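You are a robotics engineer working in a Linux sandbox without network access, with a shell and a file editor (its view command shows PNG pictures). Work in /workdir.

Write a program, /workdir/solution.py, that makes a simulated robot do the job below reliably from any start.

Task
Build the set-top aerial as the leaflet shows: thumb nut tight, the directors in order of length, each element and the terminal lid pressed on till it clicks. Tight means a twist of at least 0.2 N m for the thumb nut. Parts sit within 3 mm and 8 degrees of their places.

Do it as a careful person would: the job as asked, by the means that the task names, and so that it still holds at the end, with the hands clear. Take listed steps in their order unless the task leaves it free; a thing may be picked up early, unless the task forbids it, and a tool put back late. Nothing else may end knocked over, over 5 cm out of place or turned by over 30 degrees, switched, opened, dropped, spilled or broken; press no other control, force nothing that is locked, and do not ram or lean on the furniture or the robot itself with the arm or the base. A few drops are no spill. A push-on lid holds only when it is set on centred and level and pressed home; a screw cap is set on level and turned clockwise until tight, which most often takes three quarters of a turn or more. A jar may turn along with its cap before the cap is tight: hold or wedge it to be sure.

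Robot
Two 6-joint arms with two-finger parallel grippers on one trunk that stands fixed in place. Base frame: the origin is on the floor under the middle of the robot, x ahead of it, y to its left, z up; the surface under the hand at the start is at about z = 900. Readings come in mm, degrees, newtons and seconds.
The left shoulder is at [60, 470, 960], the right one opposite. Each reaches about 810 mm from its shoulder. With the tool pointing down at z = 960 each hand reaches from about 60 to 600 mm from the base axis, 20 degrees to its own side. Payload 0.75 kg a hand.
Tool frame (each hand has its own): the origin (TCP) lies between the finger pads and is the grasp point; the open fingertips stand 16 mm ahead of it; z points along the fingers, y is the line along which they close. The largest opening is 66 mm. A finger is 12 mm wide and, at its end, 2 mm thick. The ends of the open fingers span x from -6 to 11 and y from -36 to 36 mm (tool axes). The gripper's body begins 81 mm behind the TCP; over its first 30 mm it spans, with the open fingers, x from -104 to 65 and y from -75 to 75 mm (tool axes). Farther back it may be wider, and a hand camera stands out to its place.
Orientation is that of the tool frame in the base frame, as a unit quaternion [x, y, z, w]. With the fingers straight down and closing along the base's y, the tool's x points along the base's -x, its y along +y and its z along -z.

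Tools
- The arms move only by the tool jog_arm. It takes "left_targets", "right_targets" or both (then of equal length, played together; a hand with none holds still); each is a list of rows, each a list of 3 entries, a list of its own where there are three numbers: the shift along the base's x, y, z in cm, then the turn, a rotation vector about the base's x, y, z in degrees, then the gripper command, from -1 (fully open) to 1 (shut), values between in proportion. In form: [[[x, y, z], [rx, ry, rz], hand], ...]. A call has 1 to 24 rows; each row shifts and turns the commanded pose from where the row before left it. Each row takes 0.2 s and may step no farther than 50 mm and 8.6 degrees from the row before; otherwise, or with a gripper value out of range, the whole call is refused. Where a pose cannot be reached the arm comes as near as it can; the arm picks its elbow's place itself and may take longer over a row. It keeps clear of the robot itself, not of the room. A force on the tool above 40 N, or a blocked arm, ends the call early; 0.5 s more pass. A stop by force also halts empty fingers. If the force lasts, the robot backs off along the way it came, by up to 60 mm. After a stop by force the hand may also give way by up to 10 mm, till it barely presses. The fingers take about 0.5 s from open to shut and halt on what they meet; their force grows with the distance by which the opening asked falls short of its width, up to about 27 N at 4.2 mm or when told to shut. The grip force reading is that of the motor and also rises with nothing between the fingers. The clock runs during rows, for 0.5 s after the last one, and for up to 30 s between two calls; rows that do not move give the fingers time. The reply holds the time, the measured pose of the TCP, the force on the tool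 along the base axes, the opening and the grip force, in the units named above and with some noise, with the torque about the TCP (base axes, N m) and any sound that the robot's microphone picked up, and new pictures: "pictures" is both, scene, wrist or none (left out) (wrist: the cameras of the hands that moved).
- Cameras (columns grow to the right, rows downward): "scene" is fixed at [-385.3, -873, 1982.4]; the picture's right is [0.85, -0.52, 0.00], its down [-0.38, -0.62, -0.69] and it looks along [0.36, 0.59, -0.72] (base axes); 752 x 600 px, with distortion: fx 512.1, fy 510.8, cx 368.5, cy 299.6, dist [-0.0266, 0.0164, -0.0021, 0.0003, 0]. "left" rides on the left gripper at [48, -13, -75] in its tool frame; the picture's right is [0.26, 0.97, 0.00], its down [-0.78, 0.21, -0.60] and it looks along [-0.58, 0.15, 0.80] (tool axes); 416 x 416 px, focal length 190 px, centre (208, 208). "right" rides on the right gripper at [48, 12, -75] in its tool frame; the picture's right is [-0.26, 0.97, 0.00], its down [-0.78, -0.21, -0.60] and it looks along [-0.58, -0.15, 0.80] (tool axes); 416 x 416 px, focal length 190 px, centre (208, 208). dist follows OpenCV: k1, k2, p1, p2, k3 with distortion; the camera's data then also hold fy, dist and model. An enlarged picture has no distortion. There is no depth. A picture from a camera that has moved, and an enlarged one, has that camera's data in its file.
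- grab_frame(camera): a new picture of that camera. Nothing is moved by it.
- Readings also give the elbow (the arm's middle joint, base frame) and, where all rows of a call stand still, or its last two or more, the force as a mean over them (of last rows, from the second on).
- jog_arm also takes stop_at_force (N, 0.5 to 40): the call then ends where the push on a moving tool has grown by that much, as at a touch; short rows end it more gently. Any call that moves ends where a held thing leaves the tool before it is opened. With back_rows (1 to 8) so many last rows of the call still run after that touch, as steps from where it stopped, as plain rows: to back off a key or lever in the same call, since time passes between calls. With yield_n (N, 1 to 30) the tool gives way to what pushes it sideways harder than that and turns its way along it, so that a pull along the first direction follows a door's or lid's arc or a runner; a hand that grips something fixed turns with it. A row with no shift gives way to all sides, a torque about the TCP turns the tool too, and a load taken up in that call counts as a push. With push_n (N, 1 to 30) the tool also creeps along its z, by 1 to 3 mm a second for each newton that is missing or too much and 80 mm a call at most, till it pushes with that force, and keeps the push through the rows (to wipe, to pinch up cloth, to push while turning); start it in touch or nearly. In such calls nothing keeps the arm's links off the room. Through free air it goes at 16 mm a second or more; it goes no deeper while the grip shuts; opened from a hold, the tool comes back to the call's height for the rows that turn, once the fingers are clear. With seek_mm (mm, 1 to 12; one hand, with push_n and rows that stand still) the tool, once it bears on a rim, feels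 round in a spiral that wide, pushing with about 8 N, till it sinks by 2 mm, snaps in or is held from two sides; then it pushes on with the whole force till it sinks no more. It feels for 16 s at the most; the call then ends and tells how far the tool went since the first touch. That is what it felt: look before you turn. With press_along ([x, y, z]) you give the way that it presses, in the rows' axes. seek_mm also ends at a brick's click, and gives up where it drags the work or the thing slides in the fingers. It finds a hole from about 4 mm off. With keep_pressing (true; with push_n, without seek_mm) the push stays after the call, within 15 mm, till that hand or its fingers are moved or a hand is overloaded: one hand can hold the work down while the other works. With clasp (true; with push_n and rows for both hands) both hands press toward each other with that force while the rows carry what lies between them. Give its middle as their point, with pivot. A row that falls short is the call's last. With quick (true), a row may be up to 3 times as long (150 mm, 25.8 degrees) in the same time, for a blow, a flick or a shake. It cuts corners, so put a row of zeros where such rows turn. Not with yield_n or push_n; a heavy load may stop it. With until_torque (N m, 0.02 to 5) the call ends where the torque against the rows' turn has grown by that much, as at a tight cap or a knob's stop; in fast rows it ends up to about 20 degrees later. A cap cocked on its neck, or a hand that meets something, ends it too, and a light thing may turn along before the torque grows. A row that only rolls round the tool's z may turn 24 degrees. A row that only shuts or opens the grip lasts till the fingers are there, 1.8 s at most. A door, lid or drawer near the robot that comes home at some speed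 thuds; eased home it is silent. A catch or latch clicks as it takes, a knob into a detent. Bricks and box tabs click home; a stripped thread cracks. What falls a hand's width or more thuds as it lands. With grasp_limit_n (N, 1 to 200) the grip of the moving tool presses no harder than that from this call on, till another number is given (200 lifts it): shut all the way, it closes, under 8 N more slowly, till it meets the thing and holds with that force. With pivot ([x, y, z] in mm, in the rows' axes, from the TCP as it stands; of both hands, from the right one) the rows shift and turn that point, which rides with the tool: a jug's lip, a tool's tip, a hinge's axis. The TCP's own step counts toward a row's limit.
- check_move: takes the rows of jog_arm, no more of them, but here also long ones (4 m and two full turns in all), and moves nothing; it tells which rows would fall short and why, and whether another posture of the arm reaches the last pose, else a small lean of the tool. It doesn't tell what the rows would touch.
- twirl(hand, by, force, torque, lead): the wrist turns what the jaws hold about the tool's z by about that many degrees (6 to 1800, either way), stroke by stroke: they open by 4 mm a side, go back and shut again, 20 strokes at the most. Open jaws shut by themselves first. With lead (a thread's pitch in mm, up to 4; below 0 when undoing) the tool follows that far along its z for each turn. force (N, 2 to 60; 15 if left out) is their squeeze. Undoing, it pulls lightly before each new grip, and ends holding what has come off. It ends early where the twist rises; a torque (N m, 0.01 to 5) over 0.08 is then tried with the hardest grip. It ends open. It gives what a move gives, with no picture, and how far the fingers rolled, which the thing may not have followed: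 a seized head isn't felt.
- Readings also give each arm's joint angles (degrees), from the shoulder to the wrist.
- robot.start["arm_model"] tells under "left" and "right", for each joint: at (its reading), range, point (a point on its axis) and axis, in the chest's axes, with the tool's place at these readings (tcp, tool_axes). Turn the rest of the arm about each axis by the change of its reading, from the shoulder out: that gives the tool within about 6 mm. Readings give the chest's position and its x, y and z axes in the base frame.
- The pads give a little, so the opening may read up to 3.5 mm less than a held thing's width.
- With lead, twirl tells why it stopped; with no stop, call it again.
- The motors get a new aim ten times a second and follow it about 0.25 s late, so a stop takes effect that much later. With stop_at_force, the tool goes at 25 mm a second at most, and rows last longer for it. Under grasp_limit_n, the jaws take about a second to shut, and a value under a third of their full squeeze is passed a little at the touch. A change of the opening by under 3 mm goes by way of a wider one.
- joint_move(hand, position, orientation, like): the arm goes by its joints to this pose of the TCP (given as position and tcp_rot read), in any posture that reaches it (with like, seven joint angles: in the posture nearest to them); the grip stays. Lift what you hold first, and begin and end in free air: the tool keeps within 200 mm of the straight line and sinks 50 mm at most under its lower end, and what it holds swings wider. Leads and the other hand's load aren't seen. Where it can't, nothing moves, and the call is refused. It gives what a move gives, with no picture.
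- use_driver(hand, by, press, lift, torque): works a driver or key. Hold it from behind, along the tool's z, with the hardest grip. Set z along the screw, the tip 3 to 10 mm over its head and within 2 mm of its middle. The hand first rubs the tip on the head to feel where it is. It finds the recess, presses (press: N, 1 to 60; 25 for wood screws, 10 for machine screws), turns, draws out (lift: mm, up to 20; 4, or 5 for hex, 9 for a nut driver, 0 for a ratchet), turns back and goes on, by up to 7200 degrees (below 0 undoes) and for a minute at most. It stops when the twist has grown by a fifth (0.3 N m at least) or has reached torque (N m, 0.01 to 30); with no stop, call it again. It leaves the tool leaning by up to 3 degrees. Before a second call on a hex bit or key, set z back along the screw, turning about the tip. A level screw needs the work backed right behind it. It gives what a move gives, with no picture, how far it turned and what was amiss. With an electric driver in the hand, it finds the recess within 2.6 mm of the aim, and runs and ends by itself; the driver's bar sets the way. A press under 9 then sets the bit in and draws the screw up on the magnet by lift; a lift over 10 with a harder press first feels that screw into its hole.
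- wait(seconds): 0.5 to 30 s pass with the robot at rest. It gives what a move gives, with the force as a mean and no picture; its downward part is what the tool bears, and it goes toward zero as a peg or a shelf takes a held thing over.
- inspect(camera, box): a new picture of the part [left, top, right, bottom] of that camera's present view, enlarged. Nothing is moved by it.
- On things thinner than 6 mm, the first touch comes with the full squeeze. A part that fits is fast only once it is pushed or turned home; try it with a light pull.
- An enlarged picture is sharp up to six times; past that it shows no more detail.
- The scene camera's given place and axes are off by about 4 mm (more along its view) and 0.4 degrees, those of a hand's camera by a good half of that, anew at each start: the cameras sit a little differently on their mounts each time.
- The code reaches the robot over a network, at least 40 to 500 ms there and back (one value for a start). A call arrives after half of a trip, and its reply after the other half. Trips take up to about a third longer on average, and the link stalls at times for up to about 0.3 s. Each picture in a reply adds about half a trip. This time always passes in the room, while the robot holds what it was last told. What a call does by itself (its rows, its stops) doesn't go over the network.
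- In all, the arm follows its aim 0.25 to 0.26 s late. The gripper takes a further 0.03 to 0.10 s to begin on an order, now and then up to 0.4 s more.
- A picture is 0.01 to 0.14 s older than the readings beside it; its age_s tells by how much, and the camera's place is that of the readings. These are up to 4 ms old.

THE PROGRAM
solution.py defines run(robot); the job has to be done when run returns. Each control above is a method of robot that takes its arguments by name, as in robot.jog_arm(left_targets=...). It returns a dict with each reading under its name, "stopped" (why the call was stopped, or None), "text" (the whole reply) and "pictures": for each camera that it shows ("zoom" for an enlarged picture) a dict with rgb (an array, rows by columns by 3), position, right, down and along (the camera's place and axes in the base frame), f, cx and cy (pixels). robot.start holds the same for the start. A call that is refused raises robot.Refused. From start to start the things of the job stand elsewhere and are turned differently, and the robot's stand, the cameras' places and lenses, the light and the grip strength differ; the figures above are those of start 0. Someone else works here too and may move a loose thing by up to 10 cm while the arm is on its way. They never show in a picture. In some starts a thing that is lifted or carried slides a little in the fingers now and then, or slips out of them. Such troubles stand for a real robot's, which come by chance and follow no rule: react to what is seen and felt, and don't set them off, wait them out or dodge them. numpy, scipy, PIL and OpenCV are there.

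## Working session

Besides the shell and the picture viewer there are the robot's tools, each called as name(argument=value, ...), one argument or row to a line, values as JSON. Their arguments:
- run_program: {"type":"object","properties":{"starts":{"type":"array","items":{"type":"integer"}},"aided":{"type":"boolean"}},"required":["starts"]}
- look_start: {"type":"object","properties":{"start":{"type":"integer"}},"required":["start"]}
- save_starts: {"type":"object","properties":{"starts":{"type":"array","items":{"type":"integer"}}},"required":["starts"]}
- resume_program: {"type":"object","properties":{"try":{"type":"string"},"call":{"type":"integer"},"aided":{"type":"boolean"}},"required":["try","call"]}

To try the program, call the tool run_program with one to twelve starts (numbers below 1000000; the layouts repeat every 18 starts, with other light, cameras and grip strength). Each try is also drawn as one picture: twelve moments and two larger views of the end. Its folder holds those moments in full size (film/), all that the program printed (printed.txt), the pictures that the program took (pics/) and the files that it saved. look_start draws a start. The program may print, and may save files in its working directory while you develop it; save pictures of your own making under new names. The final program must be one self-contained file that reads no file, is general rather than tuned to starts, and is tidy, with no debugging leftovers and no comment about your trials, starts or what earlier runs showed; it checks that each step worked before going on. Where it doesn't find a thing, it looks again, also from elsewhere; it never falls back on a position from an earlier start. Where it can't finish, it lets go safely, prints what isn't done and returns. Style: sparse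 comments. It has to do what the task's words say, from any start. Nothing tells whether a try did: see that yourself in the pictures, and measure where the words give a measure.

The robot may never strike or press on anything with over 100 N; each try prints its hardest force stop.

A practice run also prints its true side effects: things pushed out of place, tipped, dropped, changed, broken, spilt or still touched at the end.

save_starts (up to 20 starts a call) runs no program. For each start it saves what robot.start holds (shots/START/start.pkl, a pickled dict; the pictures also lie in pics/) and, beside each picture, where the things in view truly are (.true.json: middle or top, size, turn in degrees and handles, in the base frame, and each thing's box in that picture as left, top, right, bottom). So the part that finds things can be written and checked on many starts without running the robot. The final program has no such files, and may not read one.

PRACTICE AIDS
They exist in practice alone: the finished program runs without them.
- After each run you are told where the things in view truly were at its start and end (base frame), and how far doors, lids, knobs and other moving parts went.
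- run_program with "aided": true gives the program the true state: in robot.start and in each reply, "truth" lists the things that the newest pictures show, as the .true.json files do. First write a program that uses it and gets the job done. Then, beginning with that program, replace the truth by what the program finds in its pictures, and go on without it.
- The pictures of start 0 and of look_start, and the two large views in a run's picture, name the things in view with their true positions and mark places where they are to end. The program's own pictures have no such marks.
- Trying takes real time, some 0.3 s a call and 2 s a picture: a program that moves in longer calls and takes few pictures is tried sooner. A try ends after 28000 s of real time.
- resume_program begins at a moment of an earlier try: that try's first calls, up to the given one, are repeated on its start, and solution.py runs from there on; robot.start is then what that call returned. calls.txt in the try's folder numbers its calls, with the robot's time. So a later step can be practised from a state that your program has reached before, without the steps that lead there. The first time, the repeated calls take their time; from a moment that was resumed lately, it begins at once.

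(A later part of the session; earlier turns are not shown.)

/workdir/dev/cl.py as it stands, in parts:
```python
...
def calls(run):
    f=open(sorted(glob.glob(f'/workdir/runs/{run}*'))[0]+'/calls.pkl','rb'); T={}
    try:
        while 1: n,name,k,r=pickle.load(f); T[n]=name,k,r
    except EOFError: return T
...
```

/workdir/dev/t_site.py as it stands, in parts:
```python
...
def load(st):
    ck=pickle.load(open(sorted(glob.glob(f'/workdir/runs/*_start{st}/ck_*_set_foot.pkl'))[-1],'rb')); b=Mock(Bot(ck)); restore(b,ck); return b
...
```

run_program(
  starts=[0,4,7,12,17],
  aided=true,
)

```text
start 0: the program ran to its end; ended at 1347 s after 647 calls; force stops 0; side effects: water bottle/cap is still touched; picture: runs/026_start0/film.png
truly, at the start (base frame, mm): aerial foot middle [491.0, -126.0, 923.0], turned -93.0 degrees; mast middle [380.0, -294.0, 963.0], turned 172.0 degrees; boom middle [275.0, -155.0, 907.0], turned -90.0 degrees; thumb nut middle [405.0, -381.0, 907.0], turned 74.0 degrees; reflector middle [405.0, -600.0, 954.0], turned -90.0 degrees; dipole middle [482.0, -547.0, 923.0], turned -95.0 degrees; director middle [425.0, 161.0, 926.0], turned -86.0 degrees; director middle [417.0, 269.0, 926.0], turned -86.0 degrees; director middle [484.0, 90.0, 919.0], turned -85.0 degrees; director middle [422.0, 197.0, 926.0], turned -86.0 degrees; director middle [281.0, 69.0, 926.0], turned 3.0 degrees; director middle [420.0, 233.0, 926.0], turned -86.0 degrees; director middle [243.0, 50.0, 911.0], turned -177.0 degrees; terminal lid middle [397.0, -667.0, 908.0], turned 173.0 degrees; director board middle [425.0, 161.0, 912.0], turned -86.0 degrees; fittings board middle [405.0, -520.0, 915.0], turned -90.0 degrees
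truly, at the end (base frame, mm): aerial foot middle [411.0, -110.0, 923.0], turned -122.0 degrees; mast middle [411.0, -111.0, 975.0], turned -122.0 degrees; boom middle [436.0, -70.0, 1017.0], turned 58.0 degrees; thumb nut middle [410.0, -112.0, 1031.0], turned 95.0 degrees; reflector middle [325.0, -249.0, 1050.0], turned -122.0 degrees; dipole middle [478.0, -547.0, 923.0], turned -91.0 degrees; director middle [425.0, 161.0, 926.0], turned -86.0 degrees; director middle [417.0, 269.0, 926.0], turned -86.0 degrees; director middle [484.0, 90.0, 919.0], turned -85.0 degrees; director middle [422.0, 197.0, 926.0], turned -86.0 degrees; director middle [284.0, 196.0, 911.0], turned 4.0 degrees; director middle [420.0, 233.0, 926.0], turned -86.0 degrees; director middle [243.0, 50.0, 911.0], turned -177.0 degrees; terminal lid middle [397.0, -667.0, 908.0], turned 173.0 degrees; water bottle middle [441.0, -755.0, 1007.0], turned -92.0 degrees; tube screw middle [599.0, -729.0, 925.0], turned -75.0 degrees
  r = _umath_linalg.det(a, signature=signature)
core.py", line 77, in offset
    turn = rotvec(A[..., :3, :3] @ np.swapaxes(B[..., :3, :3], -1, -2))
  File "/workdir/dev/core.py", line 42, in rotvec
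    return Rotation.from_matrix(R[..., :3, :3]).as_rotvec(degrees=True)
           ~~~~~~~~~~~~~~~~~~~~^^^^^^^^^^^^^^^^
  File "scipy/spatial/transform/_rotation.pyx", line 1159, in scipy.spatial.transform._rotation.Rotation.from_matrix
    u, s, vh = gufunc(a, signature=signature)
               ~~~~~~^^^^^^^^^^^^^^^^^^^^^^^^
    raise LinAlgError("SVD did not converge")
numpy.linalg.LinAlgError: SVD did not converge

18 prints: the left arm does not reach. | the dipole slipped out of the fingers. | no free way for the right arm. | Stopped: no free way for the right arm. Not done: dipole, lid, red, orange, yellow, green, blue, purple, white.
calls 647 real 1715 cpu 165 mem 556

start 4: the program ran to its end; ended at 1580 s after 760 calls; force stops 0; side effects: none; picture: runs/026_start4/film.png
truly, at the start (base frame, mm): aerial foot middle [455.0, -132.0, 923.0], turned 176.0 degrees; mast middle [461.0, -329.0, 963.0], turned -87.0 degrees; boom middle [274.0, -101.0, 907.0], turned -90.0 degrees; thumb nut middle [474.0, -271.0, 907.0], turned -20.0 degrees; reflector middle [405.0, -550.0, 954.0], turned -90.0 degrees; dipole middle [383.0, -466.0, 924.0], turned 89.0 degrees; director middle [420.0, 220.0, 926.0], turned -90.0 degrees; director middle [420.0, 328.0, 926.0], turned -90.0 degrees; director middle [420.0, 148.0, 926.0], turned -90.0 degrees; director middle [277.0, 206.0, 911.0], turned -14.0 degrees; director middle [458.0, 104.0, 919.0], turned -98.0 degrees; director middle [402.0, 424.0, 911.0], turned 66.0 degrees; director middle [307.0, 31.0, 911.0], turned -55.0 degrees; terminal lid middle [408.0, -399.0, 916.0], turned 180.0 degrees; director board middle [420.0, 220.0, 912.0], turned -90.0 degrees; flat screwdriver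 middle [677.0, 287.0, 912.0], turned 32.0 degrees
truly, at the end (base frame, mm): aerial foot middle [385.0, -105.0, 923.0], turned -105.0 degrees; mast middle [385.0, -104.0, 975.0], turned 74.0 degrees; boom middle [399.0, -56.0, 1015.0], turned 73.0 degrees; thumb nut middle [385.0, -104.0, 1030.0], turned 134.0 degrees; reflector middle [405.0, -550.0, 954.0], turned -90.0 degrees; dipole middle [383.0, -466.0, 924.0], turned 89.0 degrees; director middle [420.0, 220.0, 926.0], turned -90.0 degrees; director middle [420.0, 328.0, 926.0], turned -90.0 degrees; director middle [420.0, 148.0, 926.0], turned -90.0 degrees; director middle [277.0, 206.0, 911.0], turned -14.0 degrees; director middle [551.0, 355.0, 912.0], turned -45.0 degrees; director middle [402.0, 424.0, 911.0], turned 66.0 degrees; director middle [503.0, 411.0, 911.0], turned 140.0 degrees; terminal lid middle [408.0, -399.0, 916.0], turned 180.0 degrees; fittings board middle [405.0, -470.0, 915.0], turned -90.0 degrees; director board middle [420.0, 220.0, 912.0], turned -90.0 degrees
CUT
10 prints: the left arm does not reach. | the nut is not where it was. | the nut does not line up with its seat. | the nut slipped out of the fingers.
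calls 760 real 2156 cpu 196 mem 582

start 7: the program ran to its end; ended at 1692 s after 716 calls; force stops 0; side effects: ae reflector is still touched; picture: runs/026_start7/film.png
truly, at the start (base frame, mm): aerial foot middle [487.0, -80.0, 923.0], turned 89.0 degrees; mast middle [387.0, -614.0, 963.0], turned 172.0 degrees; boom middle [275.0, -105.0, 907.0], turned -90.0 degrees; thumb nut middle [447.0, -262.0, 907.0], turned 73.0 degrees; reflector middle [405.0, -550.0, 954.0], turned -90.0 degrees; dipole middle [336.0, -208.0, 915.0], turned -2.0 degrees; director middle [420.0, 220.0, 926.0], turned -90.0 degrees; director middle [420.0, 328.0, 926.0], turned -90.0 degrees; director middle [297.0, 171.0, 911.0], turned -5.0 degrees; director middle [376.0, 414.0, 911.0], turned -95.0 degrees; director middle [489.0, 136.0, 920.0], turned 98.0 degrees; director middle [420.0, 292.0, 926.0], turned -90.0 degrees; director middle [297.0, 30.0, 911.0], turned 95.0 degrees; terminal lid middle [405.0, -320.0, 908.0], turned -114.0 degrees; director board middle [420.0, 220.0, 912.0], turned -90.0 degrees; flat screwdriver middle [677.0, 287.0, 912.0], turned 32.0 degrees
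truly, at the end (base frame, mm): aerial foot middle [369.0, -93.0, 923.0], turned 74.0 degrees; mast middle [369.0, -92.0, 975.0], turned -106.0 degrees; boom middle [382.0, -44.0, 1015.0], turned 74.0 degrees; thumb nut middle [369.0, -91.0, 1031.0], turned 108.0 degrees; reflector middle [190.0, -129.0, 890.0], turned -180.0 degrees; dipole middle [383.0, -421.0, 923.0], turned 35.0 degrees; director middle [420.0, 220.0, 926.0], turned -90.0 degrees; director middle [420.0, 328.0, 926.0], turned -90.0 degrees; director middle [297.0, 171.0, 911.0], turned -5.0 degrees; director middle [376.0, 414.0, 911.0], turned -95.0 degrees; director middle [600.0, 365.0, 911.0], turned 98.0 degrees; director middle [420.0, 292.0, 926.0], turned -90.0 degrees; director middle [496.0, 401.0, 911.0], turned 18.0 degrees; terminal lid middle [405.0, -320.0, 908.0], turned -114.0 degrees; director board middle [420.0, 220.0, 912.0], turned -90.0 degrees; flat screwdriver middle [677.0, 287.0, 912.0], turned 32.0 degrees
CUT
7 prints: the reflector does not line up with its seat. | the left arm does not reach. | the reflector slipped out of the fingers. | the reflector is nowhere to be seen.
calls 716 real 2186 cpu 205 mem 561

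start 12: the program ran to its end; ended at 1787 s after 803 calls; force stops 0; side effects: none; picture: runs/026_start12/film.png
truly, at the start (base frame, mm): aerial foot middle [518.0, -104.0, 923.0], turned 118.0 degrees; mast middle [497.0, -310.0, 971.0], turned -93.0 degrees; boom middle [328.0, 32.0, 907.0], turned -92.0 degrees; thumb nut middle [450.0, -310.0, 915.0], turned -90.0 degrees; reflector middle [455.0, -450.0, 954.0], turned -90.0 degrees; dipole middle [455.0, -390.0, 930.0], turned -90.0 degrees; director middle [477.0, 332.0, 926.0], turned -93.0 degrees; director middle [416.0, 486.0, 911.0], turned -109.0 degrees; director middle [473.0, 260.0, 926.0], turned -93.0 degrees; director middle [405.0, 162.0, 912.0], turned -155.0 degrees; director middle [281.0, 179.0, 911.0], turned -170.0 degrees; director middle [481.0, 404.0, 926.0], turned -93.0 degrees; director middle [533.0, 158.0, 911.0], turned 90.0 degrees; terminal lid middle [357.0, -283.0, 916.0], turned 152.0 degrees; director board middle [477.0, 332.0, 912.0], turned -93.0 degrees; fittings board middle [455.0, -370.0, 915.0], turned -90.0 degrees
truly, at the end (base frame, mm): aerial foot middle [400.0, -129.0, 923.0], turned 86.0 degrees; mast middle [400.0, -130.0, 975.0], turned -94.0 degrees; boom middle [404.0, -82.0, 1017.0], turned 86.0 degrees; thumb nut middle [401.0, -132.0, 1031.0], turned -150.0 degrees; reflector middle [389.0, -292.0, 1050.0], turned 85.0 degrees; dipole middle [393.0, -230.0, 1027.0], turned 86.0 degrees; director middle [420.0, -195.0, 1025.0], turned -127.0 degrees; director middle [416.0, 486.0, 911.0], turned -109.0 degrees; director middle [473.0, 260.0, 926.0], turned -93.0 degrees; director middle [405.0, 162.0, 912.0],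 turned -155.0 degrees; director middle [281.0, 179.0, 911.0], turned -170.0 degrees; director middle [481.0, 404.0, 926.0], turned -93.0 degrees; director middle [533.0, 158.0, 911.0], turned 90.0 degrees; terminal lid middle [393.0, -230.0, 1045.0], turned -94.0 degrees; fittings board middle [454.0, -370.0, 915.0], turned -90.0 degrees; enamel mug middle [370.0, -605.0, 940.0], turned -180.0 degrees
CUT
6 prints: the nut does not line up with its seat. | the fingers missed the nut. | the red slipped out of the fingers. | the red is nowhere to be seen.
calls 803 real 2323 cpu 227 mem 568

start 17: the program ran to its end; ended at 696 s after 321 calls; force stops 0; side effects: none; picture: runs/026_start17/film.png
truly, at the start (base frame, mm): aerial foot middle [454.0, -45.0, 923.0], turned 14.0 degrees; mast middle [462.0, -554.0, 963.0], turned 146.0 degrees; boom middle [261.0, -58.0, 907.0], turned -87.0 degrees; thumb nut middle [413.0, -216.0, 907.0], turned 162.0 degrees; reflector middle [412.0, -493.0, 954.0], turned -88.0 degrees; dipole middle [363.0, -430.0, 923.0], turned -90.0 degrees; director middle [444.0, 258.0, 926.0], turned -88.0 degrees; director middle [381.0, 410.0, 911.0], turned -107.0 degrees; director middle [447.0, 186.0, 926.0], turned -88.0 degrees; director middle [442.0, 294.0, 926.0], turned -88.0 degrees; director middle [448.0, 150.0, 926.0], turned -88.0 degrees; director middle [441.0, 330.0, 926.0], turned -88.0 degrees; director middle [275.0, 254.0, 911.0], turned -21.0 degrees; terminal lid middle [322.0, -257.0, 908.0], turned 89.0 degrees; lid middle [440.0, -655.0, 1110.0], turned -90.0 degrees; director board middle [444.0, 258.0, 912.0], turned -88.0 degrees
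truly, at the end (base frame, mm): aerial foot middle [376.0, -78.0, 923.0], turned 80.0 degrees; mast middle [376.0, -77.0, 975.0], turned -100.0 degrees; boom middle [384.0, -27.0, 1012.0], turned 80.0 degrees; thumb nut middle [375.0, -75.0, 1034.0], turned -46.0 degrees; reflector middle [412.0, -493.0, 954.0], turned -88.0 degrees; dipole middle [363.0, -430.0, 923.0], turned -90.0 degrees; director middle [444.0, 258.0, 926.0], turned -88.0 degrees; director middle [381.0, 410.0, 911.0], turned -107.0 degrees; director middle [447.0, 186.0, 926.0], turned -88.0 degrees; director middle [442.0, 294.0, 926.0], turned -88.0 degrees; director middle [448.0, 150.0, 926.0], turned -88.0 degrees; director middle [441.0, 330.0, 926.0], turned -88.0 degrees; director middle [275.0, 254.0, 911.0], turned -21.0 degrees; terminal lid middle [349.0, -342.0, 916.0], turned 84.0 degrees; fittings board middle [409.0, -413.0, 915.0], turned -88.0 degrees; lid middle [440.0, -655.0, 1110.0], turned -90.0 degrees
8 prints: the fingers have no hold on the nut. | the nut is not where it was. | Stopped: the nut is not where it was. Not done: reflector, dipole, lid, red, orange, yellow, green, blue, purple, white, tightening the nut.
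calls 321 real 822 cpu 109 mem 509
```

```bash
cd /workdir; dev/lg 026_start17 160 330 | grep -v '< feel\|> rest' | cut -c1-150 | head -60
```

```text
162 < examine boom [] -> True (264.5 -62.9 900.1 y-88 t0.9) s0.65 [d[ 3.3 -4.9 0.1] y-87 t0.0] 
162 > fetch boom 
162 > grip right boom (-10.6 0.0 20.4 y180 t170.0) 15
169 > insert boom
174 < track mast [v172 v174] -> True (375.2 -100.7 911.7 y68 t0.2) s0.56 [d[ 1. -5.8 -0.3] y-111 t0.0] 
174 < watch boom 1 -> True (394.1 -56.0 1053.6 y69 t1.0) s0.52 [d[ 1.2 -5.1 0.1] y70 t1.0] 
183 < track mast [v176 v180 v183] -> True (375.6 -100.6 912.5 y68 t0.2) s0.56 [d[ 1.4 -5.7 0.5] y-111 t0.0] 
183 < watch boom 2 -> True (391.4 -55.2 1045.2 y68 t0.7) s0.53 [d[ 1.3 -5.2 0.7] y69 t1.0] 
190 < lower boom (389.5 -63.7 1025.8 y-111 t169.5) -> True (393.3 -52.8 1008.1 y69 t0.4) s0.53 [d[ 2.3 -4.8 0.1] y69 t1.0] 
193 < insert boom -> (393.4 -52.6 1008.0 y69 t0.6) s0.53 [d[ 1.3 -5.6 4. ] y69 t7.0] 3s
197 < track boom [v195 v197] -> True (393.4 -53.9 1004.2 y69 t6.9) s0.50 [d[ 1.8 -6.1 0.1] y69 t7.0] 
197 < review boom -> True 
197 == fit_part_nut call 197 time 438 real 564 cpu 97
197 > locate nut
202 < examine nut [] -> True (414.2 -353.1 907.6 y-109 t1.4) s0.83 [d[ 0.1 -6.2 -0.4] y131 t0.0] 
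202 > fetch nut 
202 > grip right nut (-3.1 0.8 21.0 y-15 t180.0) 24.80
209 > insert nut
214 < track mast [v212 v214] -> True (375.8 -103.3 913.2 y68 t2.8) s0.37 [d[ 2.2 -5.3 0.6] y-111 t1.0] 
214 < watch nut 1 -> True (374.8 -100.8 1050.6 y84 t1.1) s0.46 [d[ 0.8 -5.7 -0.4] y-31 t1.0] 
219 < track mast [v217 v219] -> True (374.9 -102.9 912.7 y69 t2.2) s0.51 [d[ 1.6 -5.6 0.1] y-111 t1.0] 
219 < watch nut 1 -> True (376.5 -98.6 1049.8 y90 t2.2) s0.46 [d[ 0.6 -6.3 -0.2] y-16 t1.0] 
226 < track mast [v223 v226] -> True (374.8 -99.1 912.4 y69 t0.7) s0.44 [d[ 1.6 -4.2 -0.1] y-111 t1.0] 
226 < watch nut 1 -> True (376.5 -98.8 1050.7 y80 t1.4) s0.55 [d[ 0.5 -5.6 -0.3] y-37 t1.0] 
231 < track mast [v228 v229 v231] -> True (373.7 -99.5 912.8 y68 t1.1) s0.51 [d[ 1. -4.2 0.3] y-111 t1.0] 
231 < watch nut 2 -> True (375.1 -100.5 1043.5 y75 t1.1) s0.44 [d[ 0.2 -5.6 -0. ] y-48 t2.0] 
237 < track mast [v233 v235 v237] -> True (375.3 -99.9 913.4 y69 t0.5) s0.55 [d[ 1.6 -4.4 0.9] y-111 t1.0] 
237 < watch nut 2 -> True (376.4 -97.4 1044.9 y71 t1.4) s0.50 [d[ 0.6 -5.3 0.3] y-55 t1.0] 
241 < lower nut (375.0 -100.0 1042.6 y57 t179.3) -> True (375.5 -99.1 1030.3 y69 t0.7) s0.50 [d[ 0.5 -6. 0.3] y-57 t0.0] 
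244 < insert nut -> (374.9 -100.1 1029.3 y68 t1.0) s0.50 [d[ 1. -6.9 0.3] y-57 t1.0] 5s
249 < track nut [v246 v249] -> True (375.7 -99.0 1028.8 y65 t1.4) s0.69 [d[ 1.8 -5.9 -0.2] y-57 t1.0] 
249 < review nut -> True 
249 == tighten call 249 time 535 real 667 cpu 105
249 > tighten 
255 < track nut [v253 v255] -> True (375.7 -99.4 1028.9 y64 t1.2) s0.63 [d[ 1.8 -6.3 -0.1] y-57 t1.0] 
283 < track nut [v282 v283] -> True (377.0 -99.7 1026.5 y61 t0.5) s0.53 [d[ 2. -5.6 0. ] y-148 t1.0] 
295 ! tighten :: the fingers have no hold on the nut
295 PRINT Trying again: the fingers have no hold on the nut.
295 > withdraw 
297 > tighten 
300 < track nut [v299 v300] -> False (377.0 -99.7 1025.7 y61 t0.0) s0.53 [d[ 2. -24.7 -0.3] y-46 t1.0] 
300 ! tighten :: the nut is not where it was
300 PRINT Trying again: the nut is not where it was.
300 > withdraw 
300 > tighten 
303 < track nut [v302 v303] -> False (377.0 -99.7 1025.7 y61 t0.0) s0.53 [d[ 2. -24.7 -0.3] y-46 t1.0] 
303 ! tighten :: the nut is not where it was
303 PRINT Trying again: the nut is not where it was.
303 > withdraw 
303 > tighten 
306 < track nut [v305 v306] -> False (377.0 -99.7 1025.7 y61 t0.0) s0.53 [d[ 2. -24.7 -0.3] y-46 t1.0] 
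306 ! tighten :: the nut is not where it was
306 PRINT Trying again: the nut is not where it was.
306 > withdraw 
306 > tighten 
309 < track nut [v308 v309] -> False (377.0 -99.7 1025.7 y61 t0.0) s0.53 [d[ 2. -24.7 -0.3] y-46 t1.0] 
309 ! tighten :: the nut is not where it was
309 PRINT Trying again: the nut is not where it was.
309 > withdraw 
309 > tighten 
```

```bash
cd /workdir; dev/lg 026_start17 276 297 1 | cut -c1-170; cat dev/cl.py; python - <<'E'
import pickle
f=open('/workdir/runs/026_start17/calls.pkl','rb')
while 1:
    n,name,k,r=pickle.load(f)
    if 284<=n<=297: print(n,r['time'],r['right_joint angles'],r['right_moment'],[(t['name'][:5],t['centre'],t['yaw']) for t in r.get('truth',[]) if t['name'] in('aerial foot',)])
    if n>297: break
E
```

```text
#276 R [373.4 -93.5 1049.3] F[-0.7 -1.5 4.3] w23.3/32.7 {'until_torque': 0.11} 
#277 R [373.0 -92.5 1048.8] F[-1.2 -2.1 0.1] w23.3/33.1 {'until_torque': 0.11} 
#278 R [372.9 -92.5 1048.7] F[-0.8 -2.3 -1.2] w41.2/0.1 
#279 R [370.8 -93.6 1051.5] F[-2.6 -2.6 -4.7] w41.2/0.0 
#280 R [370.8 -93.7 1054.2] F[4.6 4.3 1.1] w41.2/0.0 
#281 R [371.4 -93.4 1053.3] F[5.0 6.2 1.5] w41.2/0.0 
283 < track nut [v282 v283] -> True (377.0 -99.7 1026.5 y61 t0.5) s0.53 [d[ 2. -5.6 0. ] y-148 t1.0] 
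#284 R [372.9 -92.6 1050.5] F[0.4 1.3 2.9] w41.2/0.0 
#285 R [373.7 -92.9 1049.0] F[-2.6 -2.4 2.7] w23.0/32.4 
#286 R [374.0 -93.7 1048.2] F[0.4 -0.1 8.5] w22.9/33.1 {'until_torque': 0.11} 
#287 R [373.2 -92.1 1047.5] F[0.5 0.3 3.9] w22.9/33.1 {'until_torque': 0.11} 
#288 R [374.0 -91.9 1046.6] F[3.2 2.4 1.6] w40.9/0.1 
#289 R [364.9 -88.0 1045.3] F[-12.1 -10.3 -3.9] w40.7/0.0 
#290 R [392.5 -106.1 1053.5] F[3.5 -3.6 -0.8] w40.7/0.1 
#291 R [392.6 -105.7 1053.6] F[9.4 1.7 4.6] w40.6/0.1 
#292 R [375.6 -95.7 1053.6] F[7.5 0.4 1.0] w40.6/0.0 
#293 R [374.5 -94.8 1052.3] F[4.4 -5.7 8.2] w40.6/0.1 
#294 R [374.5 -92.6 1050.7] F[9.5 0.8 14.0] w40.6/0.1 
#295 R [367.9 -86.2 1049.2] F[8.2 -0.7 11.7] w0.0/22.2 
295 ! tighten :: the fingers have no hold on the nut
295 PRINT Trying again: the fingers have no hold on the nut.
295 > withdraw 
#296 R [373.0 -92.5 1047.6] F[4.1 -5.8 10.2] w15.2/0.0 
#297 R [350.0 -77.4 1068.9] F[-6.8 -9.7 -5.4] w16.1/0.0 
297 > tighten 
import pickle,sys,glob,numpy as np
np.set_printoptions(precision=1,suppress=True,linewidth=200)
def calls(run):
    f=open(sorted(glob.glob(f'/workdir/runs/{run}*'))[0]+'/calls.pkl','rb'); T={}
    try:
        while 1: n,name,k,r=pickle.load(f); T[n]=name,k,r
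    except EOFError: return T
if __name__=='__main__':
  T=calls(sys.argv[1])
  for n in range(int(sys.argv[2]),int(sys.argv[3])+1):
    name,k,r=T[n]
    for h in('left','right'):
        if h+'_targets' in k:
            R=k[h+'_targets']; print(n,h[0],len(R),10*np.sum([x[0] for x in R],0),np.sum([x[1] for x in R],0),np.array(r[h+'_position']),np.delete(r[h+'_joint angles'],2),np.array(r[h+'_contact_force']),r[h+'_width'],r.get('heard') or '',(r['stopped'] or '')[:70],[l[:80] for l in r['text'].split('\n') if 'short' in l or 'reach' in l] or '')
284 633.8 [49.3, 27.6, 0.0, 52.4, 2.5, 99.1, -150.8] [-0.03, 0.12, -0.04] [('aeria', [374.0, -95.0, 923.0], 69.0)]
285 635.1 [49.3, 27.8, 0.0, 52.5, 2.5, 99.1, -151.0] [-0.01, 0.03, -0.03] [('aeria', [374.0, -95.0, 923.0], 69.0)]
286 640.1 [48.9, 27.9, 0.0, 52.5, 3.0, 99.3, -11.9] [-0.17, -0.09, 0.03] [('aeria', [374.0, -95.0, 923.0], 69.0)]
287 644.2 [49.4, 27.7, 0.0, 52.9, 2.4, 98.6, 128.2] [-0.08, 0.16, 0.05] [('aeria', [374.0, -95.0, 923.0], 69.0)]
288 645.5 [49.4, 27.7, 0.0, 53.1, 2.3, 98.3, 128.8] [-0.1, 0.15, 0.02] [('aeria', [374.0, -95.0, 923.0], 69.0)]
289 651.1 [50.1, 27.8, 0.0, 53.2, 3.3, 99.1, 5.8] [0.13, 0.13, -0.17] [('aeria', [392.0, -94.0, 923.0], 71.0)]
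290 656.6 [47.0, 28.3, 0.0, 50.7, 1.5, 99.9, -145.0] [-0.18, 0.03, -0.12] [('aeria', [392.0, -87.0, 930.0], 72.0)]
291 658.1 [47.0, 28.3, 0.0, 50.6, 1.6, 99.9, -150.0] [-0.11, 0.04, -0.2] [('aeria', [391.0, -87.0, 930.0], 73.0)]
292 659.9 [49.0, 27.0, 0.0, 52.9, 2.1, 98.7, -150.8] [0.13, -0.14, -0.21] [('aeria', [373.0, -77.0, 930.0], 81.0)]
293 661.0 [49.1, 27.4, 0.0, 52.5, 2.3, 99.1, -150.9] [0.27, -0.05, -0.22] [('aeria', [373.0, -77.0, 930.0], 80.0)]
294 662.0 [49.1, 27.6, 0.0, 52.4, 2.7, 98.8, -150.9] [-0.01, 0.15, -0.18] [('aeria', [373.0, -77.0, 930.0], 80.0)]
295 663.3 [49.9, 27.7, 0.0, 52.6, 3.2, 98.5, -151.3] [0.14, 0.07, -0.08] [('aeria', [372.0, -77.0, 929.0], 80.0)]
296 664.6 [49.1, 27.8, 0.0, 52.7, 3.0, 98.9, -151.7] [0.29, 0.1, -0.06] [('aeria', [373.0, -77.0, 928.0], 80.0)]
297 666.4 [51.9, 30.6, 0.0, 43.9, 4.1, 107.0, -152.2] [0.09, -0.11, -0.06] [('aeria', [376.0, -78.0, 923.0], 80.0)]
```

```bash
cd /workdir; cat > dev/ov <<'E'
#!/bin/sh
# overview
for r in "$@"; do R=$(ls -d /workdir/runs/$r | tail -1); echo "-- $r"; awk '/^#/{n=substr($1,2)+0; if($0~/pop/)printf "[pop %d] ",n; if($0~/thud/)printf "[thud %d] ",n} /^== /{sub("fit_part_","",$2); printf "| %s@%d ",$2,n} /^> *line_up/{printf "."} /^> *hand_over/{printf "H"} /^> *move_aside/{printf "A"} /^> *press_again/{printf "P"} /^> *find_aerial/{printf "F"} /^PRINT/{sub("PRINT ","");sub("Trying again: ","");gsub("the ",""); if($0!=l)printf " <%d %s> ",n,$0; else printf "+"; l=$0} END{print n}' $R/log.txt; done
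E
chmod +x dev/ov; dev/ov 026_start{0,4,7,12,17}
```

```text
-- 026_start0
| set_foot@57 A| mast@102 .| boom@156 A <160 no grasp serves for boom.> HH.| nut@229 . <275 nut does not line up with its seat.> H <280 left arm does not reach.> . <326 nut does not line up with its seat.> H <333 left arm does not reach.> . <387 nut does not line up with its seat.> HH.| tighten@452 F| reflector@581 .| dipole@612  <624 dipole slipped out of fingers.>  <626 no free way for right arm.> +++++ <638 Stopped: no free way for right arm. Not done: dipole, lid, red, orange, yellow, green, blue, purple, white.>  <640 no free way for right arm.> +++647
-- 026_start4
| set_foot@53 AA| mast@138 . <180 mast does not line up with its seat.> H <186 left arm does not reach.> . <237 mast does not line up with its seat.> H <242 left arm does not reach.> .| boom@302 ..| nut@380  <387 nut is not where it was.> . <446 nut does not line up with its seat.> .+H <511 left arm does not reach.>  <534 nut slipped out of fingers.> H. <610 nut does not line up with its seat.> ..| tighten@667 F760
-- 026_start7
| set_foot@52 AA <83 left hand is held up.> AA| mast@152 .| boom@195 ....F <307 boom is not on its seat.> ...| nut@378 .| tighten@427  <451 right hand is held up.> F| reflector@541 . <588 reflector does not line up with its seat.> H <595 left arm does not reach.> . <635 reflector slipped out of fingers.>  <716 reflector is nowhere to be seen.> 716
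-- 026_start12
| set_foot@56 A| mast@104 .| boom@143 H.| nut@199 . <243 nut does not line up with its seat.> H <259 fingers missed nut.> .| tighten@307 F| reflector@414 .| dipole@467 .| lid@499 .| red@541 H. <584 red slipped out of fingers.>  <672 red is nowhere to be seen.> ++803
-- 026_start17
| set_foot@52 AA| mast@118 .| boom@158 .| nut@197 .| tighten@249  <295 fingers have no hold on nut.>  <300 nut is not where it was.> +++++ <318 Stopped: nut is not where it was. Not done: reflector, dipole, lid, red, orange, yellow, green, blue, purple, white, tightening nut.> 321
```

```bash
cd /workdir; dev/lg 026_start0 240 282 | grep -v '> rest' | grep 'track\|watch\|hand\|!' | cut -c1-140; dev/lg 026_start4 150 181 | grep 'track\|watch' | cut -c1-140;  dev/lg 026_start7 555 589 | grep 'track\|watch' | cut -c1-140; python dev/cl.py 026_start4 160 175
```

```text
250 < track mast [v244 v248 v250] -> True (411.0 -110.8 913.5 y58 t1.1) s0.48 [d[ 0.7 -0.8 1. ] y-122 t1.0] 
250 < watch nut 2 -> True (412.9 -108.5 1050.2 y-17 t1.2) s0.50 [d[ 0.7 -0.5 0.7] y-1 t1.0] 
254 < track mast [v253 v254] -> True (411.1 -111.5 913.9 y58 t1.6) s0.52 [d[ 0.5 -0.8 1.4] y-122 t1.0] 
254 < watch nut 1 -> True (410.2 -108.1 1051.5 y-10 t1.7) s0.59 [d[-0.7 -0.9 0.5] y14 t1.0] 
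258 < track mast [v257 v258] -> True (410.1 -110.4 914.2 y58 t1.5) s0.45 [d[ 0.2 -0.1 1.6] y-122 t1.0] 
258 < watch nut 1 -> True (411.1 -109.1 1050.0 y-6 t2.0) s0.61 [d[ 0.2 -0.8 0.5] y21 t1.0] 
262 < track mast [v261 v262] -> True (410.2 -111.6 913.5 y58 t1.5) s0.46 [d[ 0.2 -1.2 1. ] y-122 t1.0] 
262 < watch nut 1 -> True (412.2 -109.5 1050.8 y-18 t0.7) s0.54 [d[ 0.3 -0.5 0.3] y-5 t1.0] 
266 < track mast [v265 v266] -> True (410.1 -110.4 913.9 y58 t1.5) s0.50 [d[ 0.2 -0.3 1.4] y-122 t1.0] 
266 < watch nut 1 -> True (410.7 -108.1 1052.6 y-11 t1.5) s0.55 [d[-0.2 -1. 0.1] y12 t2.0] 
273 < track mast [v269 v271 v273] -> True (410.4 -109.2 914.0 y58 t1.1) s0.48 [d[0.4 0.5 1.5] y-122 t1.0] 
273 < watch nut 2 -> True (412.8 -109.2 1045.3 y-6 t3.1) s0.58 [d[-0. -0.9 0.8] y21 t2.0] 
275 ! line_up nut 0 :: the nut does not line up with its seat
275 ! insert nut :: the nut does not line up with its seat
275 > hand_over nut 
280 ! hand_over nut  :: the left arm does not reach
280 ! fetch nut  :: the left arm does not reach
156 < track foot [v154 v156] -> True (380.1 -104.3 900.1 y75 t0.0) s0.66 [d[-4.9 0.7 1.1] y-105 t0.0] 
156 < watch mast 1 -> True (383.1 -106.2 959.4 y-15 t2.0) s0.32 [d[-3. -1. 0.3] y-105 t0.0] 
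160 < track foot [v159 v160] -> True (380.0 -103.9 899.3 y75 t0.0) s0.58 [d[-5. 1.1 0.3] y-105 t0.0] 
160 < watch mast 1 -> True (382.7 -101.7 955.7 y122 t2.4) s0.29 [d[-5.9 0.3 -0.4] y165 t2.0] 
165 < track foot [v164 v165] -> True (380.2 -104.4 899.9 y75 t0.0) s0.63 [d[-4.8 0.6 0.9] y-105 t0.0] 
165 < watch mast 1 -> True (382.2 -103.2 966.4 y6 t0.8) s0.43 [d[-5.7 2.5 6.8] y-62 t0.0] 
169 < track foot [v168 v169] -> True (380.3 -104.4 899.5 y75 t0.0) s0.57 [d[-4.7 0.6 0.5] y-105 t0.0] 
169 < watch mast 1 -> True (376.3 -102.3 952.3 y131 t1.0) s0.28 [d[-6.3 0.7 -0.3] y-173 t1.0] 
174 < track foot [v173 v174] -> True (380.1 -104.0 899.4 y75 t0.0) s0.67 [d[-4.9 1. 0.4] y-105 t0.0] 
174 < watch mast 1 -> True (378.9 -102.8 960.6 y15 t0.9) s0.36 [d[-6.1 1.2 1.6] y-50 t0.0] 
178 < track foot [v177 v178] -> True (380.0 -104.3 899.4 y75 t0.0) s0.60 [d[-5. 0.7 0.4] y-105 t0.0] 
178 < watch mast 1 -> True (377.8 -102.3 956.8 y133 t0.4) s0.30 [d[-5.8 1.5 -0.2] y-170 t1.0] 
561 < track boom [v558 v561] -> True (385.2 -41.2 1008.6 y77 t0.9) s0.60 [d[0.2 1.9 1.6] y77 t1.0] 
561 < watch reflector 1 -> True (338.1 -247.9 1049.5 y-12 t1.3) s0.34 [d[-2.1 -1.2 1. ] y-103 t1.0] 
565 < track boom [v564 v565] -> True (385.4 -41.3 1008.7 y78 t0.8) s0.46 [d[0.4 1.8 1.7] y77 t1.0] 
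565 < watch reflector 1 -> False (337.9 -248.7 1051.9 y32 t7.3) s0.19 [d[ 0.9 -9.4 -0.9] y-13 t1.0] 
569 < track boom [v568 v569] -> True (385.9 -41.1 1008.7 y77 t1.1) s0.60 [d[0.8 2.1 1.7] y77 t1.0] 
569 < watch reflector 1 -> False (337.1 -239.7 1051.6 y54 t14.8) s0.18 [d[ 1.2 5.1 -0.4] y32 t8.0] 2s
576 < track boom [v574 v576] -> True (385.3 -41.3 1009.4 y77 t0.9) s0.61 [d[0.3 1.8 2.4] y77 t1.0] 
576 < watch reflector 1 -> False (362.7 -259.5 1064.1 y163 t49.9) s0.15 [d[ 9.4 -4. 4.2] y-125 t7.0] 
580 < track boom [v579 v580] -> True (385.9 -43.1 1007.4 y77 t2.3) s0.58 [d[0.7 0.1 0.4] y77 t1.0] 
580 < watch reflector 1 -> False (338.5 -257.9 1052.0 y116 t7.8) s0.23 [d[ -3.6 -12.8 -4.8] y156 t42.0] 
586 < track boom [v585 v586] -> True (385.1 -43.1 1008.2 y78 t0.9) s0.69 [d[ 0.1 -0. 1.2] y77 t1.0] 
586 < watch reflector 1 -> False (337.8 -242.5 1062.6 y97 t3.0) s0.22 [d[-11.7 -5. 3. ] y117 t50.0] 
161 r 3 [-0.5 -0.2 10.4] [-0.2  0.1  0.1] [ 386.6 -104.7 1075. ] [ 52.6  24.6  53.4 -10.9  97.2  63.6] [-5.8 -7.8 -5.5] 23.0   
162 r 24 [-0.6 -1.8 -8.1] [  2.5   8.7 129. ] [ 386.3 -106.  1068.4] [ 44.6  26.   52.    8.8  99.2 -70.4] [-3.2 -1.8  0.1] 23.0   
163 r 3 [0.  0.  0.2] [ 0.8 -0.2  4.6] [ 386.6 -106.  1068.6] [ 44.3  26.   52.    9.3  99.1 -75. ] [-2.1 -1.4 -0.2] 23.0   
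166 r 3 [-0.5  0.  10.5] [-0.   0.  -0.3] [ 386.8 -106.  1077.8] [ 44.3  26.6  49.3   9.4 101.2 -74.9] [-7.1 -6.8 -5.8] 23.0   
167 r 22 [-3.7 -1.7 -7.7] [   0.9   -2.7 -111.4] [ 385.3 -106.8 1061.5] [50.9 21.4 60.8 -6.6 90.6 40.7] [7.3 8.7 3.3] 23.0   
170 r 3 [2.3 2.4 1.4] [-0.9  0.6  0.1] [ 385.2 -106.6 1071.3] [51.  21.8 58.3 -6.9 92.7 40.7] [-5.8 -7.4 -4.8] 23.0   
171 r 24 [ 0.6  1.  -4.1] [  1.8   5.4 123.1] [ 384.2 -105.1 1068. ] [ 44.3  27.9  49.1  10.2 102.3 -86.2] [-6.6 -5.6 -4.5] 23.0   
172 r 1 [0. 0. 0.] [ 0.1 -0.   0.6] [ 384.3 -105.1 1068.3] [ 44.3  28.1  48.6  10.3 102.7 -86.5] [-7.6 -7.  -5.1] 23.0   
175 r 3 [-0.4 -0.  10.5] [ 0.1  0.  -0.2] [ 384.3 -105.2 1077.5] [ 44.3  28.9  45.6  10.3 105.  -86.4] [-6.8 -7.5 -5. ] 23.0   
```

```bash
cd /workdir; dev/lg 026_start0 612 626 | cut -c1-150; python dev/cl.py 026_start0 618 628;  python dev/cl.py 026_start0 645 647; dev/lg 026_start12 560 586 | cut -c1-150;  python dev/cl.py 026_start12 577 585
```

```text
612 < insert reflector -> (325.8 -249.5 1020.6 y58 t0.9) s0.47 [d[ 1. -0. 1.1] y-122 t1.0] 3s
612 == fit_part_dipole call 612 time 1273 real 1577 cpu 150
612 > locate dipole
617 < examine dipole [] -> True (482.6 -547.1 918.3 y85 t10.4) s0.61 [d[ 0.8 -1.3 1.1] y-95 t10.0] 
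617 > fetch dipole 
617 > grip right dipole (0.0 -1.6 23.4 y90 t170.0) 32
623 > insert dipole
#624 R [468.1 -544.3 995.6] F[3.5 -1.5 2.3] w0.1/19.4 stopped in row 7 (right hand): the held thing left the tool; the commanded pose is now the 
624 ! carry dipole  :: the dipole slipped out of the fingers
624 ! insert dipole :: the dipole slipped out of the fingers
624 PRINT Trying again: the dipole slipped out of the fingers.
624 > withdraw 
#626 R [551.8 -789.1 983.5] F[-6.7 5.9 8.2] w15.8/0.0 ['right hand out of reach, approached as far as the arm can: row 12 (row 12: the arm is stretche
626 > locate dipole
626 ! examine dipole [] :: no free way for the right arm
626 ! locate dipole :: no free way for the right arm
626 PRINT Trying again: no free way for the right arm.
626 > withdraw 
618 r 20 [ 102.9   41.2 -123.7] [ 15.6  47.5 -81.9] [ 480.  -556.9  975.9] [-16.6  10.8  93.1  11.1  70.3 -14.3] [-6.   0.8 -1.1] 47.8   
620 r 2 [ -1.3   3.7 -20.2] [ 1.   0.8 -0.1] [ 481.6 -555.1  959.8] [-16.5  12.2  94.4  11.8  68.2 -14.3] [ 0.5 -0.6  1.9] 47.8   
621 r 4 [  2.9   3.4 -19.6] [-0.  -0.4  0.2] [ 484.4 -552.3  940.5] [-16.   13.4  96.6  12.2  64.3 -15. ] [-0.6 -0.9  2.7] 47.8   
622 r 2 [0. 0. 0.] [0. 0. 0.] [ 484.6 -552.   940.3] [-16.   13.4  96.7  12.4  64.2 -15.1] [ 0.5 -0.8  4.2] 31.4   
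623 r 4 [ 1.8 -0.7 42.2] [-0.5 -1.7 -0.2] [ 485.8 -551.4  966.6] [-15.9  12.3  93.   11.8  69.2 -13.7] [ 0.3 -0.2 -3.7] 31.4   
624 r 24 [ 28.1 230.8 101.1] [  3.4 -25.3 111. ] [ 468.1 -544.3  995.6] [-15.7  11.7  87.9  11.4  81.1 -32.6] [ 3.5 -1.5  2.3] 0.1  stopped in row 7 (right hand): the held thing left the tool; the comma 
625 r 2 [0. 0. 0.] [0. 0. 0.] [ 468.6 -544.4  995.2] [-15.7  11.7  88.1  11.4  80.8 -32.6] [ 3.1 -1.   1. ] 15.8   
626 r 19 [ 113.  -362.9  -38. ] [  -0.3   12.4 -132.3] [ 551.8 -789.1  983.5] [-34.3  55.1  15.6   4.1 102.7  44. ] [-6.7  5.9  8.2] 15.8   ['right hand out of reach, approached as far as the arm can: row 12 (row 12: the a']
627 r 2 [0. 0. 0.] [0. 0. 0.] [ 552.5 -789.5  976.8] [-34.3  55.2  16.9   4.2 101.8  44. ] [ 4.7 -3.5  1.9] 32.0   ['right hand out of reach, approached as far as the arm can: row 1 (row 1: the arm']
628 r 1 [ 1.  -0.6 -6.6] [ 0.2  0.4 -0.2] [ 553.3 -792.6  948.9] [-34.6  50.   32.4   4.2  90.8  42.7] [ 5.4 -3.8  3.7] 32.0   
645 r 2 [0. 0. 0.] [0. 0. 0.] [ 542.9 -792.1  989.9] [-35.3  55.   14.6   4.7 104.9  43.3] [-3.3  2.8 -0.1] 63.9   
646 r 1 [0.5 0.5 1.3] [ 0.1 -0.2 -0.1] [ 541.  -793.   978.8] [-35.4  57.5  11.6   4.7 106.9  43.6] [ 0.2 -0.8 -1.9] 63.9   
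647 r 2 [0. 0. 0.] [0. 0. 0.] [ 541.9 -793.6  986. ] [-35.4  56.9  11.5   4.7 106.5  43.6] [ 1.   0.  -0.9] 63.9   
562 < feel red [v561 v562] -> (351.2 107.6 1019.1 y-70 t30.2) s0.72 [d[ 1.6 -7.5 -1.7] y110 t30.0] 
569 < hand_over red  -> 15 4s
569 > insert red
573 < feel red [v571 v573] -> (397.7 -180.4 1048.6 y-5 t2.0) s0.28 [d[ 0.6 -6.5 0.6] y86 t2.0] 
573 < track boom [v571 v573] -> True (402.1 -87.6 1009.0 y85 t1.1) s0.55 [d[-0.9 -5.7 0. ] y86 t1.0] 
573 < watch red 1 -> True (397.7 -180.5 1048.6 y-5 t2.1) s0.28 [d[ 0.6 -6.5 0.6] y86 t2.0] 
580 < feel red [v578 v580] -> (396.5 -178.6 1054.8 y-5 t90.3) s0.23 [d[-1.7 -4.1 2.7] y176 t1.0] 
580 < track boom [v578 v580] -> True (402.7 -88.4 1009.1 y85 t1.8) s0.45 [d[-0.4 -6.6 -0.4] y86 t2.0] 
580 < watch red 1 -> False (396.6 -178.6 1054.8 y-5 t90.4) s0.22 [d[-1.6 -4.1 2.8] y176 t1.0] 
584 ! carry red  :: the red slipped out of the fingers
584 ! line_up red 0 :: the red slipped out of the fingers
584 ! insert red :: the red slipped out of the fingers
584 PRINT Trying again: the red slipped out of the fingers.
584 > withdraw 
577 r 13 [ -21.8    5.  -124.2] [ -2.2  26.6 -15.2] [ 396.7 -183.9 1070.8] [ 31.7   6.3  83.3  20.1  77.5 124.3] [ 1.3 -0.5  4.9] 16.9   
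579 l 12 [-73.6 -22.3  32.3] [10.6 19.1 47.2] [ 357.2  -55.3 1147.4] [ 55.3  15.1  73.1  28.4  35.5 -52.5] [ 6.8 -8.4  3.2] 20.5   
581 r 3 [ 1.2 -0.4 13.5] [ 0.1 -0.4  0.2] [ 395.4 -184.7 1076.8] [ 31.6   6.4  82.   20.1  79.2 124.9] [-5.3 -2.4 -3.4] 16.9   
582 l 17 [-88.  429.7  24.7] [32.2 36.  61.7] [ 267.4  376.5 1191.1] [ 25.8 -30.6  94.2  -1.8  98.9  -0.8] [ 3.7 -1.3  3.2] 20.5   
583 r 24 [ 8.1 38.2 53.2] [-74.2 -49.7  34.8] [ 403.8 -143.8 1131.2] [ 64.2  28.2  55.8 -61.6 107.2  95.2] [1.2 3.2 3.2] 16.9   
584 r 4 [-18.1 -26.2 -86.3] [-5.2 -1.2 -7.1] [ 384.9 -169.2 1046. ] [ 64.6  28.5  74.3 -59.3 106.5 112.6] [1.2 1.5 1.4] 4.8   
585 r 2 [0. 0. 0.] [0. 0. 0.] [ 384.8 -169.6 1044.9] [ 64.6  28.6  74.5 -59.3 106.5 112.7] [0.2 1.6 1.6] 20.7   
```

```bash
cd /workdir; python dev/cl.py 026_start7 79 85; dev/lg 026_start7 77 84 | cut -c1-140;  dev/lg 026_start7 200 378 | grep 'track\|watch\|lower\|insert\|grip' | cut -c1-130 | sed 's/\[v[0-9 v]*\]//; s/-> True//'
```

```text
79 l 12 [  26.9 -143.1  -89. ] [ 39.1  -2.  -31.1] [487.3 125.6 973. ] [41.9 35.5 54.6 -8.5 82.6 51.7] [-8.4  8.2 -2.9] 33.8   
81 l 2 [  2.8   3.2 -19.6] [0.8 0.  0.3] [489.7 125.3 958.3] [41.9 36.1 56.5 -9.  80.1 51.9] [ 2.7 -1.6  1.9] 33.8   
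82 l 1 [ 0.4  3.4 -0.9] [0.5 0.3 0.4] [488.  129.3 953.8] [41.9 36.4 56.6 -9.2 81.1 52.1] [-6.7  6.2 -3. ] 33.8   
83 l 1 [ 3.7 -5.9 24.9] [-2.7 -2.9 -0.6] [493.  125.1 961.5] [41.9 36.1 56.  -9.4 79.9 51.9] [ 4.3 -4.1 -1. ] 33.8   
84 l 16 [ 14.6 153.5  65.9] [-37.7  30.6  55.3] [ 511.7  278.5 1036. ] [ 9.8 21.6 71.5 34.3 83.9 76.9] [ 5.7 -1.8 -0.8] 33.8   
78 < examine blue [] -> True (490.4 136.9 918.0 y-82 t2.3) s0.69 [d[1.5 0.9 1. ] y98 t3.0] 
78 > move_aside blue [foot mast boom nut reflector] 
78 > fetch blue 
78 > grip left blue (0.0 1.2 19.9 y-90 t170.0) 18
83 ! close_on left blue (0.0 1.2 19.9 y-90 t170.0) 18 :: the left hand is held up
83 ! grip left blue (0.0 1.2 19.9 y-90 t170.0) 18 :: the left hand is held up
83 ! fetch blue  :: the left hand is held up
83 ! move_aside blue [foot mast boom nut reflector]  :: the left hand is held up
83 ! clear blue (378.9 -98.7 900.0 y77 t0.0)  :: the left hand is held up
83 PRINT Trying again: the left hand is held up.
83 > withdraw 
83 > clear blue (378.9 -98.7 900.0 y77 t0.0) 
83 > locate blue
206 > insert boom
213 < track mast   (376.0 -95.2 911.6 y76 t0.2) s0.42 [d[ 3. -2.5 -0.4] y-103 t0.0] 
213 < watch boom 1  (388.4 -44.3 1054.9 y76 t1.3) s0.55 [d[2.2 0.8 0.4] y76 t1.0] 
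217 < track mast   (376.4 -96.2 911.4 y77 t0.4) s0.46 [d[ 3. -3. -0.6] y-103 t0.0] 
217 < watch boom 2  (387.0 -46.1 1044.4 y76 t0.2) s0.49 [d[0.9 0.9 0.9] y76 t0.0] 
221 < lower boom (382.4 -64.2 1024.4 y77 t160.2) -> False (387.4 -46.8 1037.5 y76 t0.7) s0.49 [d[2.3 0.1 1. ] y76 t2.0] 
225 < track mast   (377.1 -96.3 911.1 y77 t0.5) s0.44 [d[ 3.7 -3. -0.9] y-102 t0.0] 
225 < watch boom 2  (387.1 -46.9 1042.5 y77 t2.1) s0.48 [d[1.2 1.4 0.5] y76 t2.0] 
228 < lower boom (382.5 -64.6 1023.7 y78 t158.1) -> False (387.4 -46.4 1036.4 y77 t1.0) s0.48 [d[2.3 0.5 1.9] y77 t4.0] 
233 < track mast   (376.4 -95.9 911.6 y78 t0.4) s0.46 [d[ 3.2 -2.6 -0.4] y-103 t0.0] 
233 < watch boom 2  (387.3 -47.3 1040.2 y77 t4.5) s0.48 [d[2.4 1.3 0.2] y77 t5.0] 
241 < track mast   (373.9 -94.1 912.7 y78 t0.8) s0.47 [d[ 1.6 -1.5 0.7] y-103 t0.0] 
241 < watch boom 2  (383.1 -47.1 1044.1 y78 t0.7) s0.47 [d[2. 0.9 0.1] y78 t0.0] 
249 < track mast   (375.3 -93.3 912.7 y78 t0.7) s0.48 [d[ 1.6 -0.6 0.7] y-103 t0.0] 
249 < watch boom 2  (386.7 -47.0 1043.5 y78 t0.9) s0.52 [d[0.8 1. 0.5] y78 t1.0] 
259 < lower boom (380.5 -64.0 1025.1 y79 t152.9) -> False (382.5 -45.5 1021.9 y78 t1.0) s0.52 [d[1.4 0.4 3.9] y78 t15.0] 
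267 < track mast   (375.2 -94.5 911.6 y77 t0.2) s0.52 [d[ 1.4 -1.5 -0.4] y-103 t0.0] 
267 < watch boom 2  (384.8 -48.5 1041.7 y78 t15.2) s0.42 [d[ 1.2 -0.5 -0. ] y78 t15.0] 2s
272 < track mast  -> False (375.1 -94.4 911.7 y77 t0.2) s0.50 [d[ 1.2 -1.3 -0.3] y-103 t0.0] 
276 < track foot   (376.4 -93.5 899.0 y78 t0.0) s0.32 [d[ 3.4 -0.5 -0. ] y77 t0.0] 
280 < track mast   (375.8 -89.1 911.1 y76 t2.5) s0.39 [d[ 1.9 1.2 -1. ] y-103 t0.0] 
280 < watch boom 1 -> False (385.9 -45.8 1057.1 y77 t0.2) s0.60 [d[0.9 1.2 0.1] y77 t0.0] 2s
285 < track mast   (376.2 -94.8 911.8 y77 t0.0) s0.46 [d[ 2.2 -1.8 -0.2] y-103 t0.0] 
285 < watch boom 1  (388.3 -45.5 1054.3 y76 t2.8) s0.53 [d[1.2 1.1 1.3] y76 t3.0] 
293 < track mast   (375.4 -94.2 912.4 y78 t0.2) s0.44 [d[ 1.2 -1.3 0.4] y-103 t0.0] 
293 < watch boom 2  (386.7 -44.9 1041.4 y78 t0.5) s0.50 [d[1.6 1.1 0.4] y78 t0.0] 
300 < lower boom (381.4 -66.7 1022.1 y78 t137.6)  (387.1 -44.4 1008.6 y77 t0.2) s0.50 [d[1. 0.5 0.6] y77 t1.0] 
303 < insert boom -> (386.4 -44.2 1008.3 y77 t0.3) s0.50 [d[ 1.4 -1.2 3.8] y77 t6.0] 17s
307 < track boom   (387.7 -42.2 1002.9 y77 t6.2) s0.59 [d[ 2.9 1.5 -1.6] y77 t6.0] 
309 < track boom   (387.5 -42.3 1003.4 y77 t6.2) s0.58 [d[ 2.7 1.5 -1.2] y77 t6.0] 
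309 > grip right boom (-12.4 0.0 20.5 y180 t160.0) 15
317 > insert boom
322 < track mast   (374.0 -93.7 912.7 y76 t0.3) s0.47 [d[ 1.4 -0.7 0.7] y-104 t0.0] 
322 < watch boom 1  (387.0 -48.7 1054.1 y77 t1.0) s0.55 [d[-0.1 -0.7 1.1] y76 t0.0] 
328 < track mast   (375.3 -94.8 911.6 y76 t0.5) s0.50 [d[ 2.9 -1.8 -0.4] y-104 t0.0] 
328 < watch boom 2  (386.7 -46.9 1040.0 y77 t0.9) s0.50 [d[ 0.8 -0.9 0. ] y76 t1.0] 
333 < lower boom (387.8 -55.9 1025.7 y-104 t160.0) -> False (389.5 -45.8 1037.3 y76 t0.7) s0.50 [d[ 0.6 -0.9 0.3] y76 t1.0] 
340 < track mast   (375.5 -91.7 913.3 y77 t0.4) s0.48 [d[2.2 1. 1.3] y-103 t0.0] 
340 < watch boom 2  (390.8 -45.2 1045.3 y76 t1.2) s0.56 [d[0.9 0.9 0.3] y76 t1.0] 
349 < track mast   (374.5 -93.5 912.0 y78 t0.4) s0.49 [d[ 1.8 -0.8 -0. ] y-103 t0.0] 
349 < watch boom 2  (384.5 -43.4 1048.3 y78 t0.5) s0.56 [d[0.4 0.5 0.8] y77 t0.0] 
354 < lower boom (384.2 -54.8 1026.5 y-102 t158.8) -> False (387.6 -45.2 1037.4 y77 t0.6) s0.56 [d[ 0.6 -0.3 0.4] y77 t1.0] 
363 < track mast   (375.6 -93.8 912.3 y77 t0.2) s0.46 [d[ 1.4 -0.8 0.3] y-103 t0.0] 
363 < watch boom 2  (387.4 -43.5 1044.1 y78 t2.0) s0.55 [d[ 0.4 -0.3 0.6] y77 t2.0] 
371 < lower boom (384.1 -55.9 1026.5 y-103 t156.9)  (385.7 -44.5 1008.2 y77 t0.5) s0.55 [d[0.6 0.4 0.2] y77 t0.0] 
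374 < insert boom -> (385.6 -44.6 1008.0 y77 t0.7) s0.55 [d[ 0.6 -1.7 4. ] y77 t7.0] 8s
378 < track boom   (387.8 -42.7 1001.5 y77 t6.5) s0.56 [d[ 3. 1.1 -2.6] y77 t7.0] 
```

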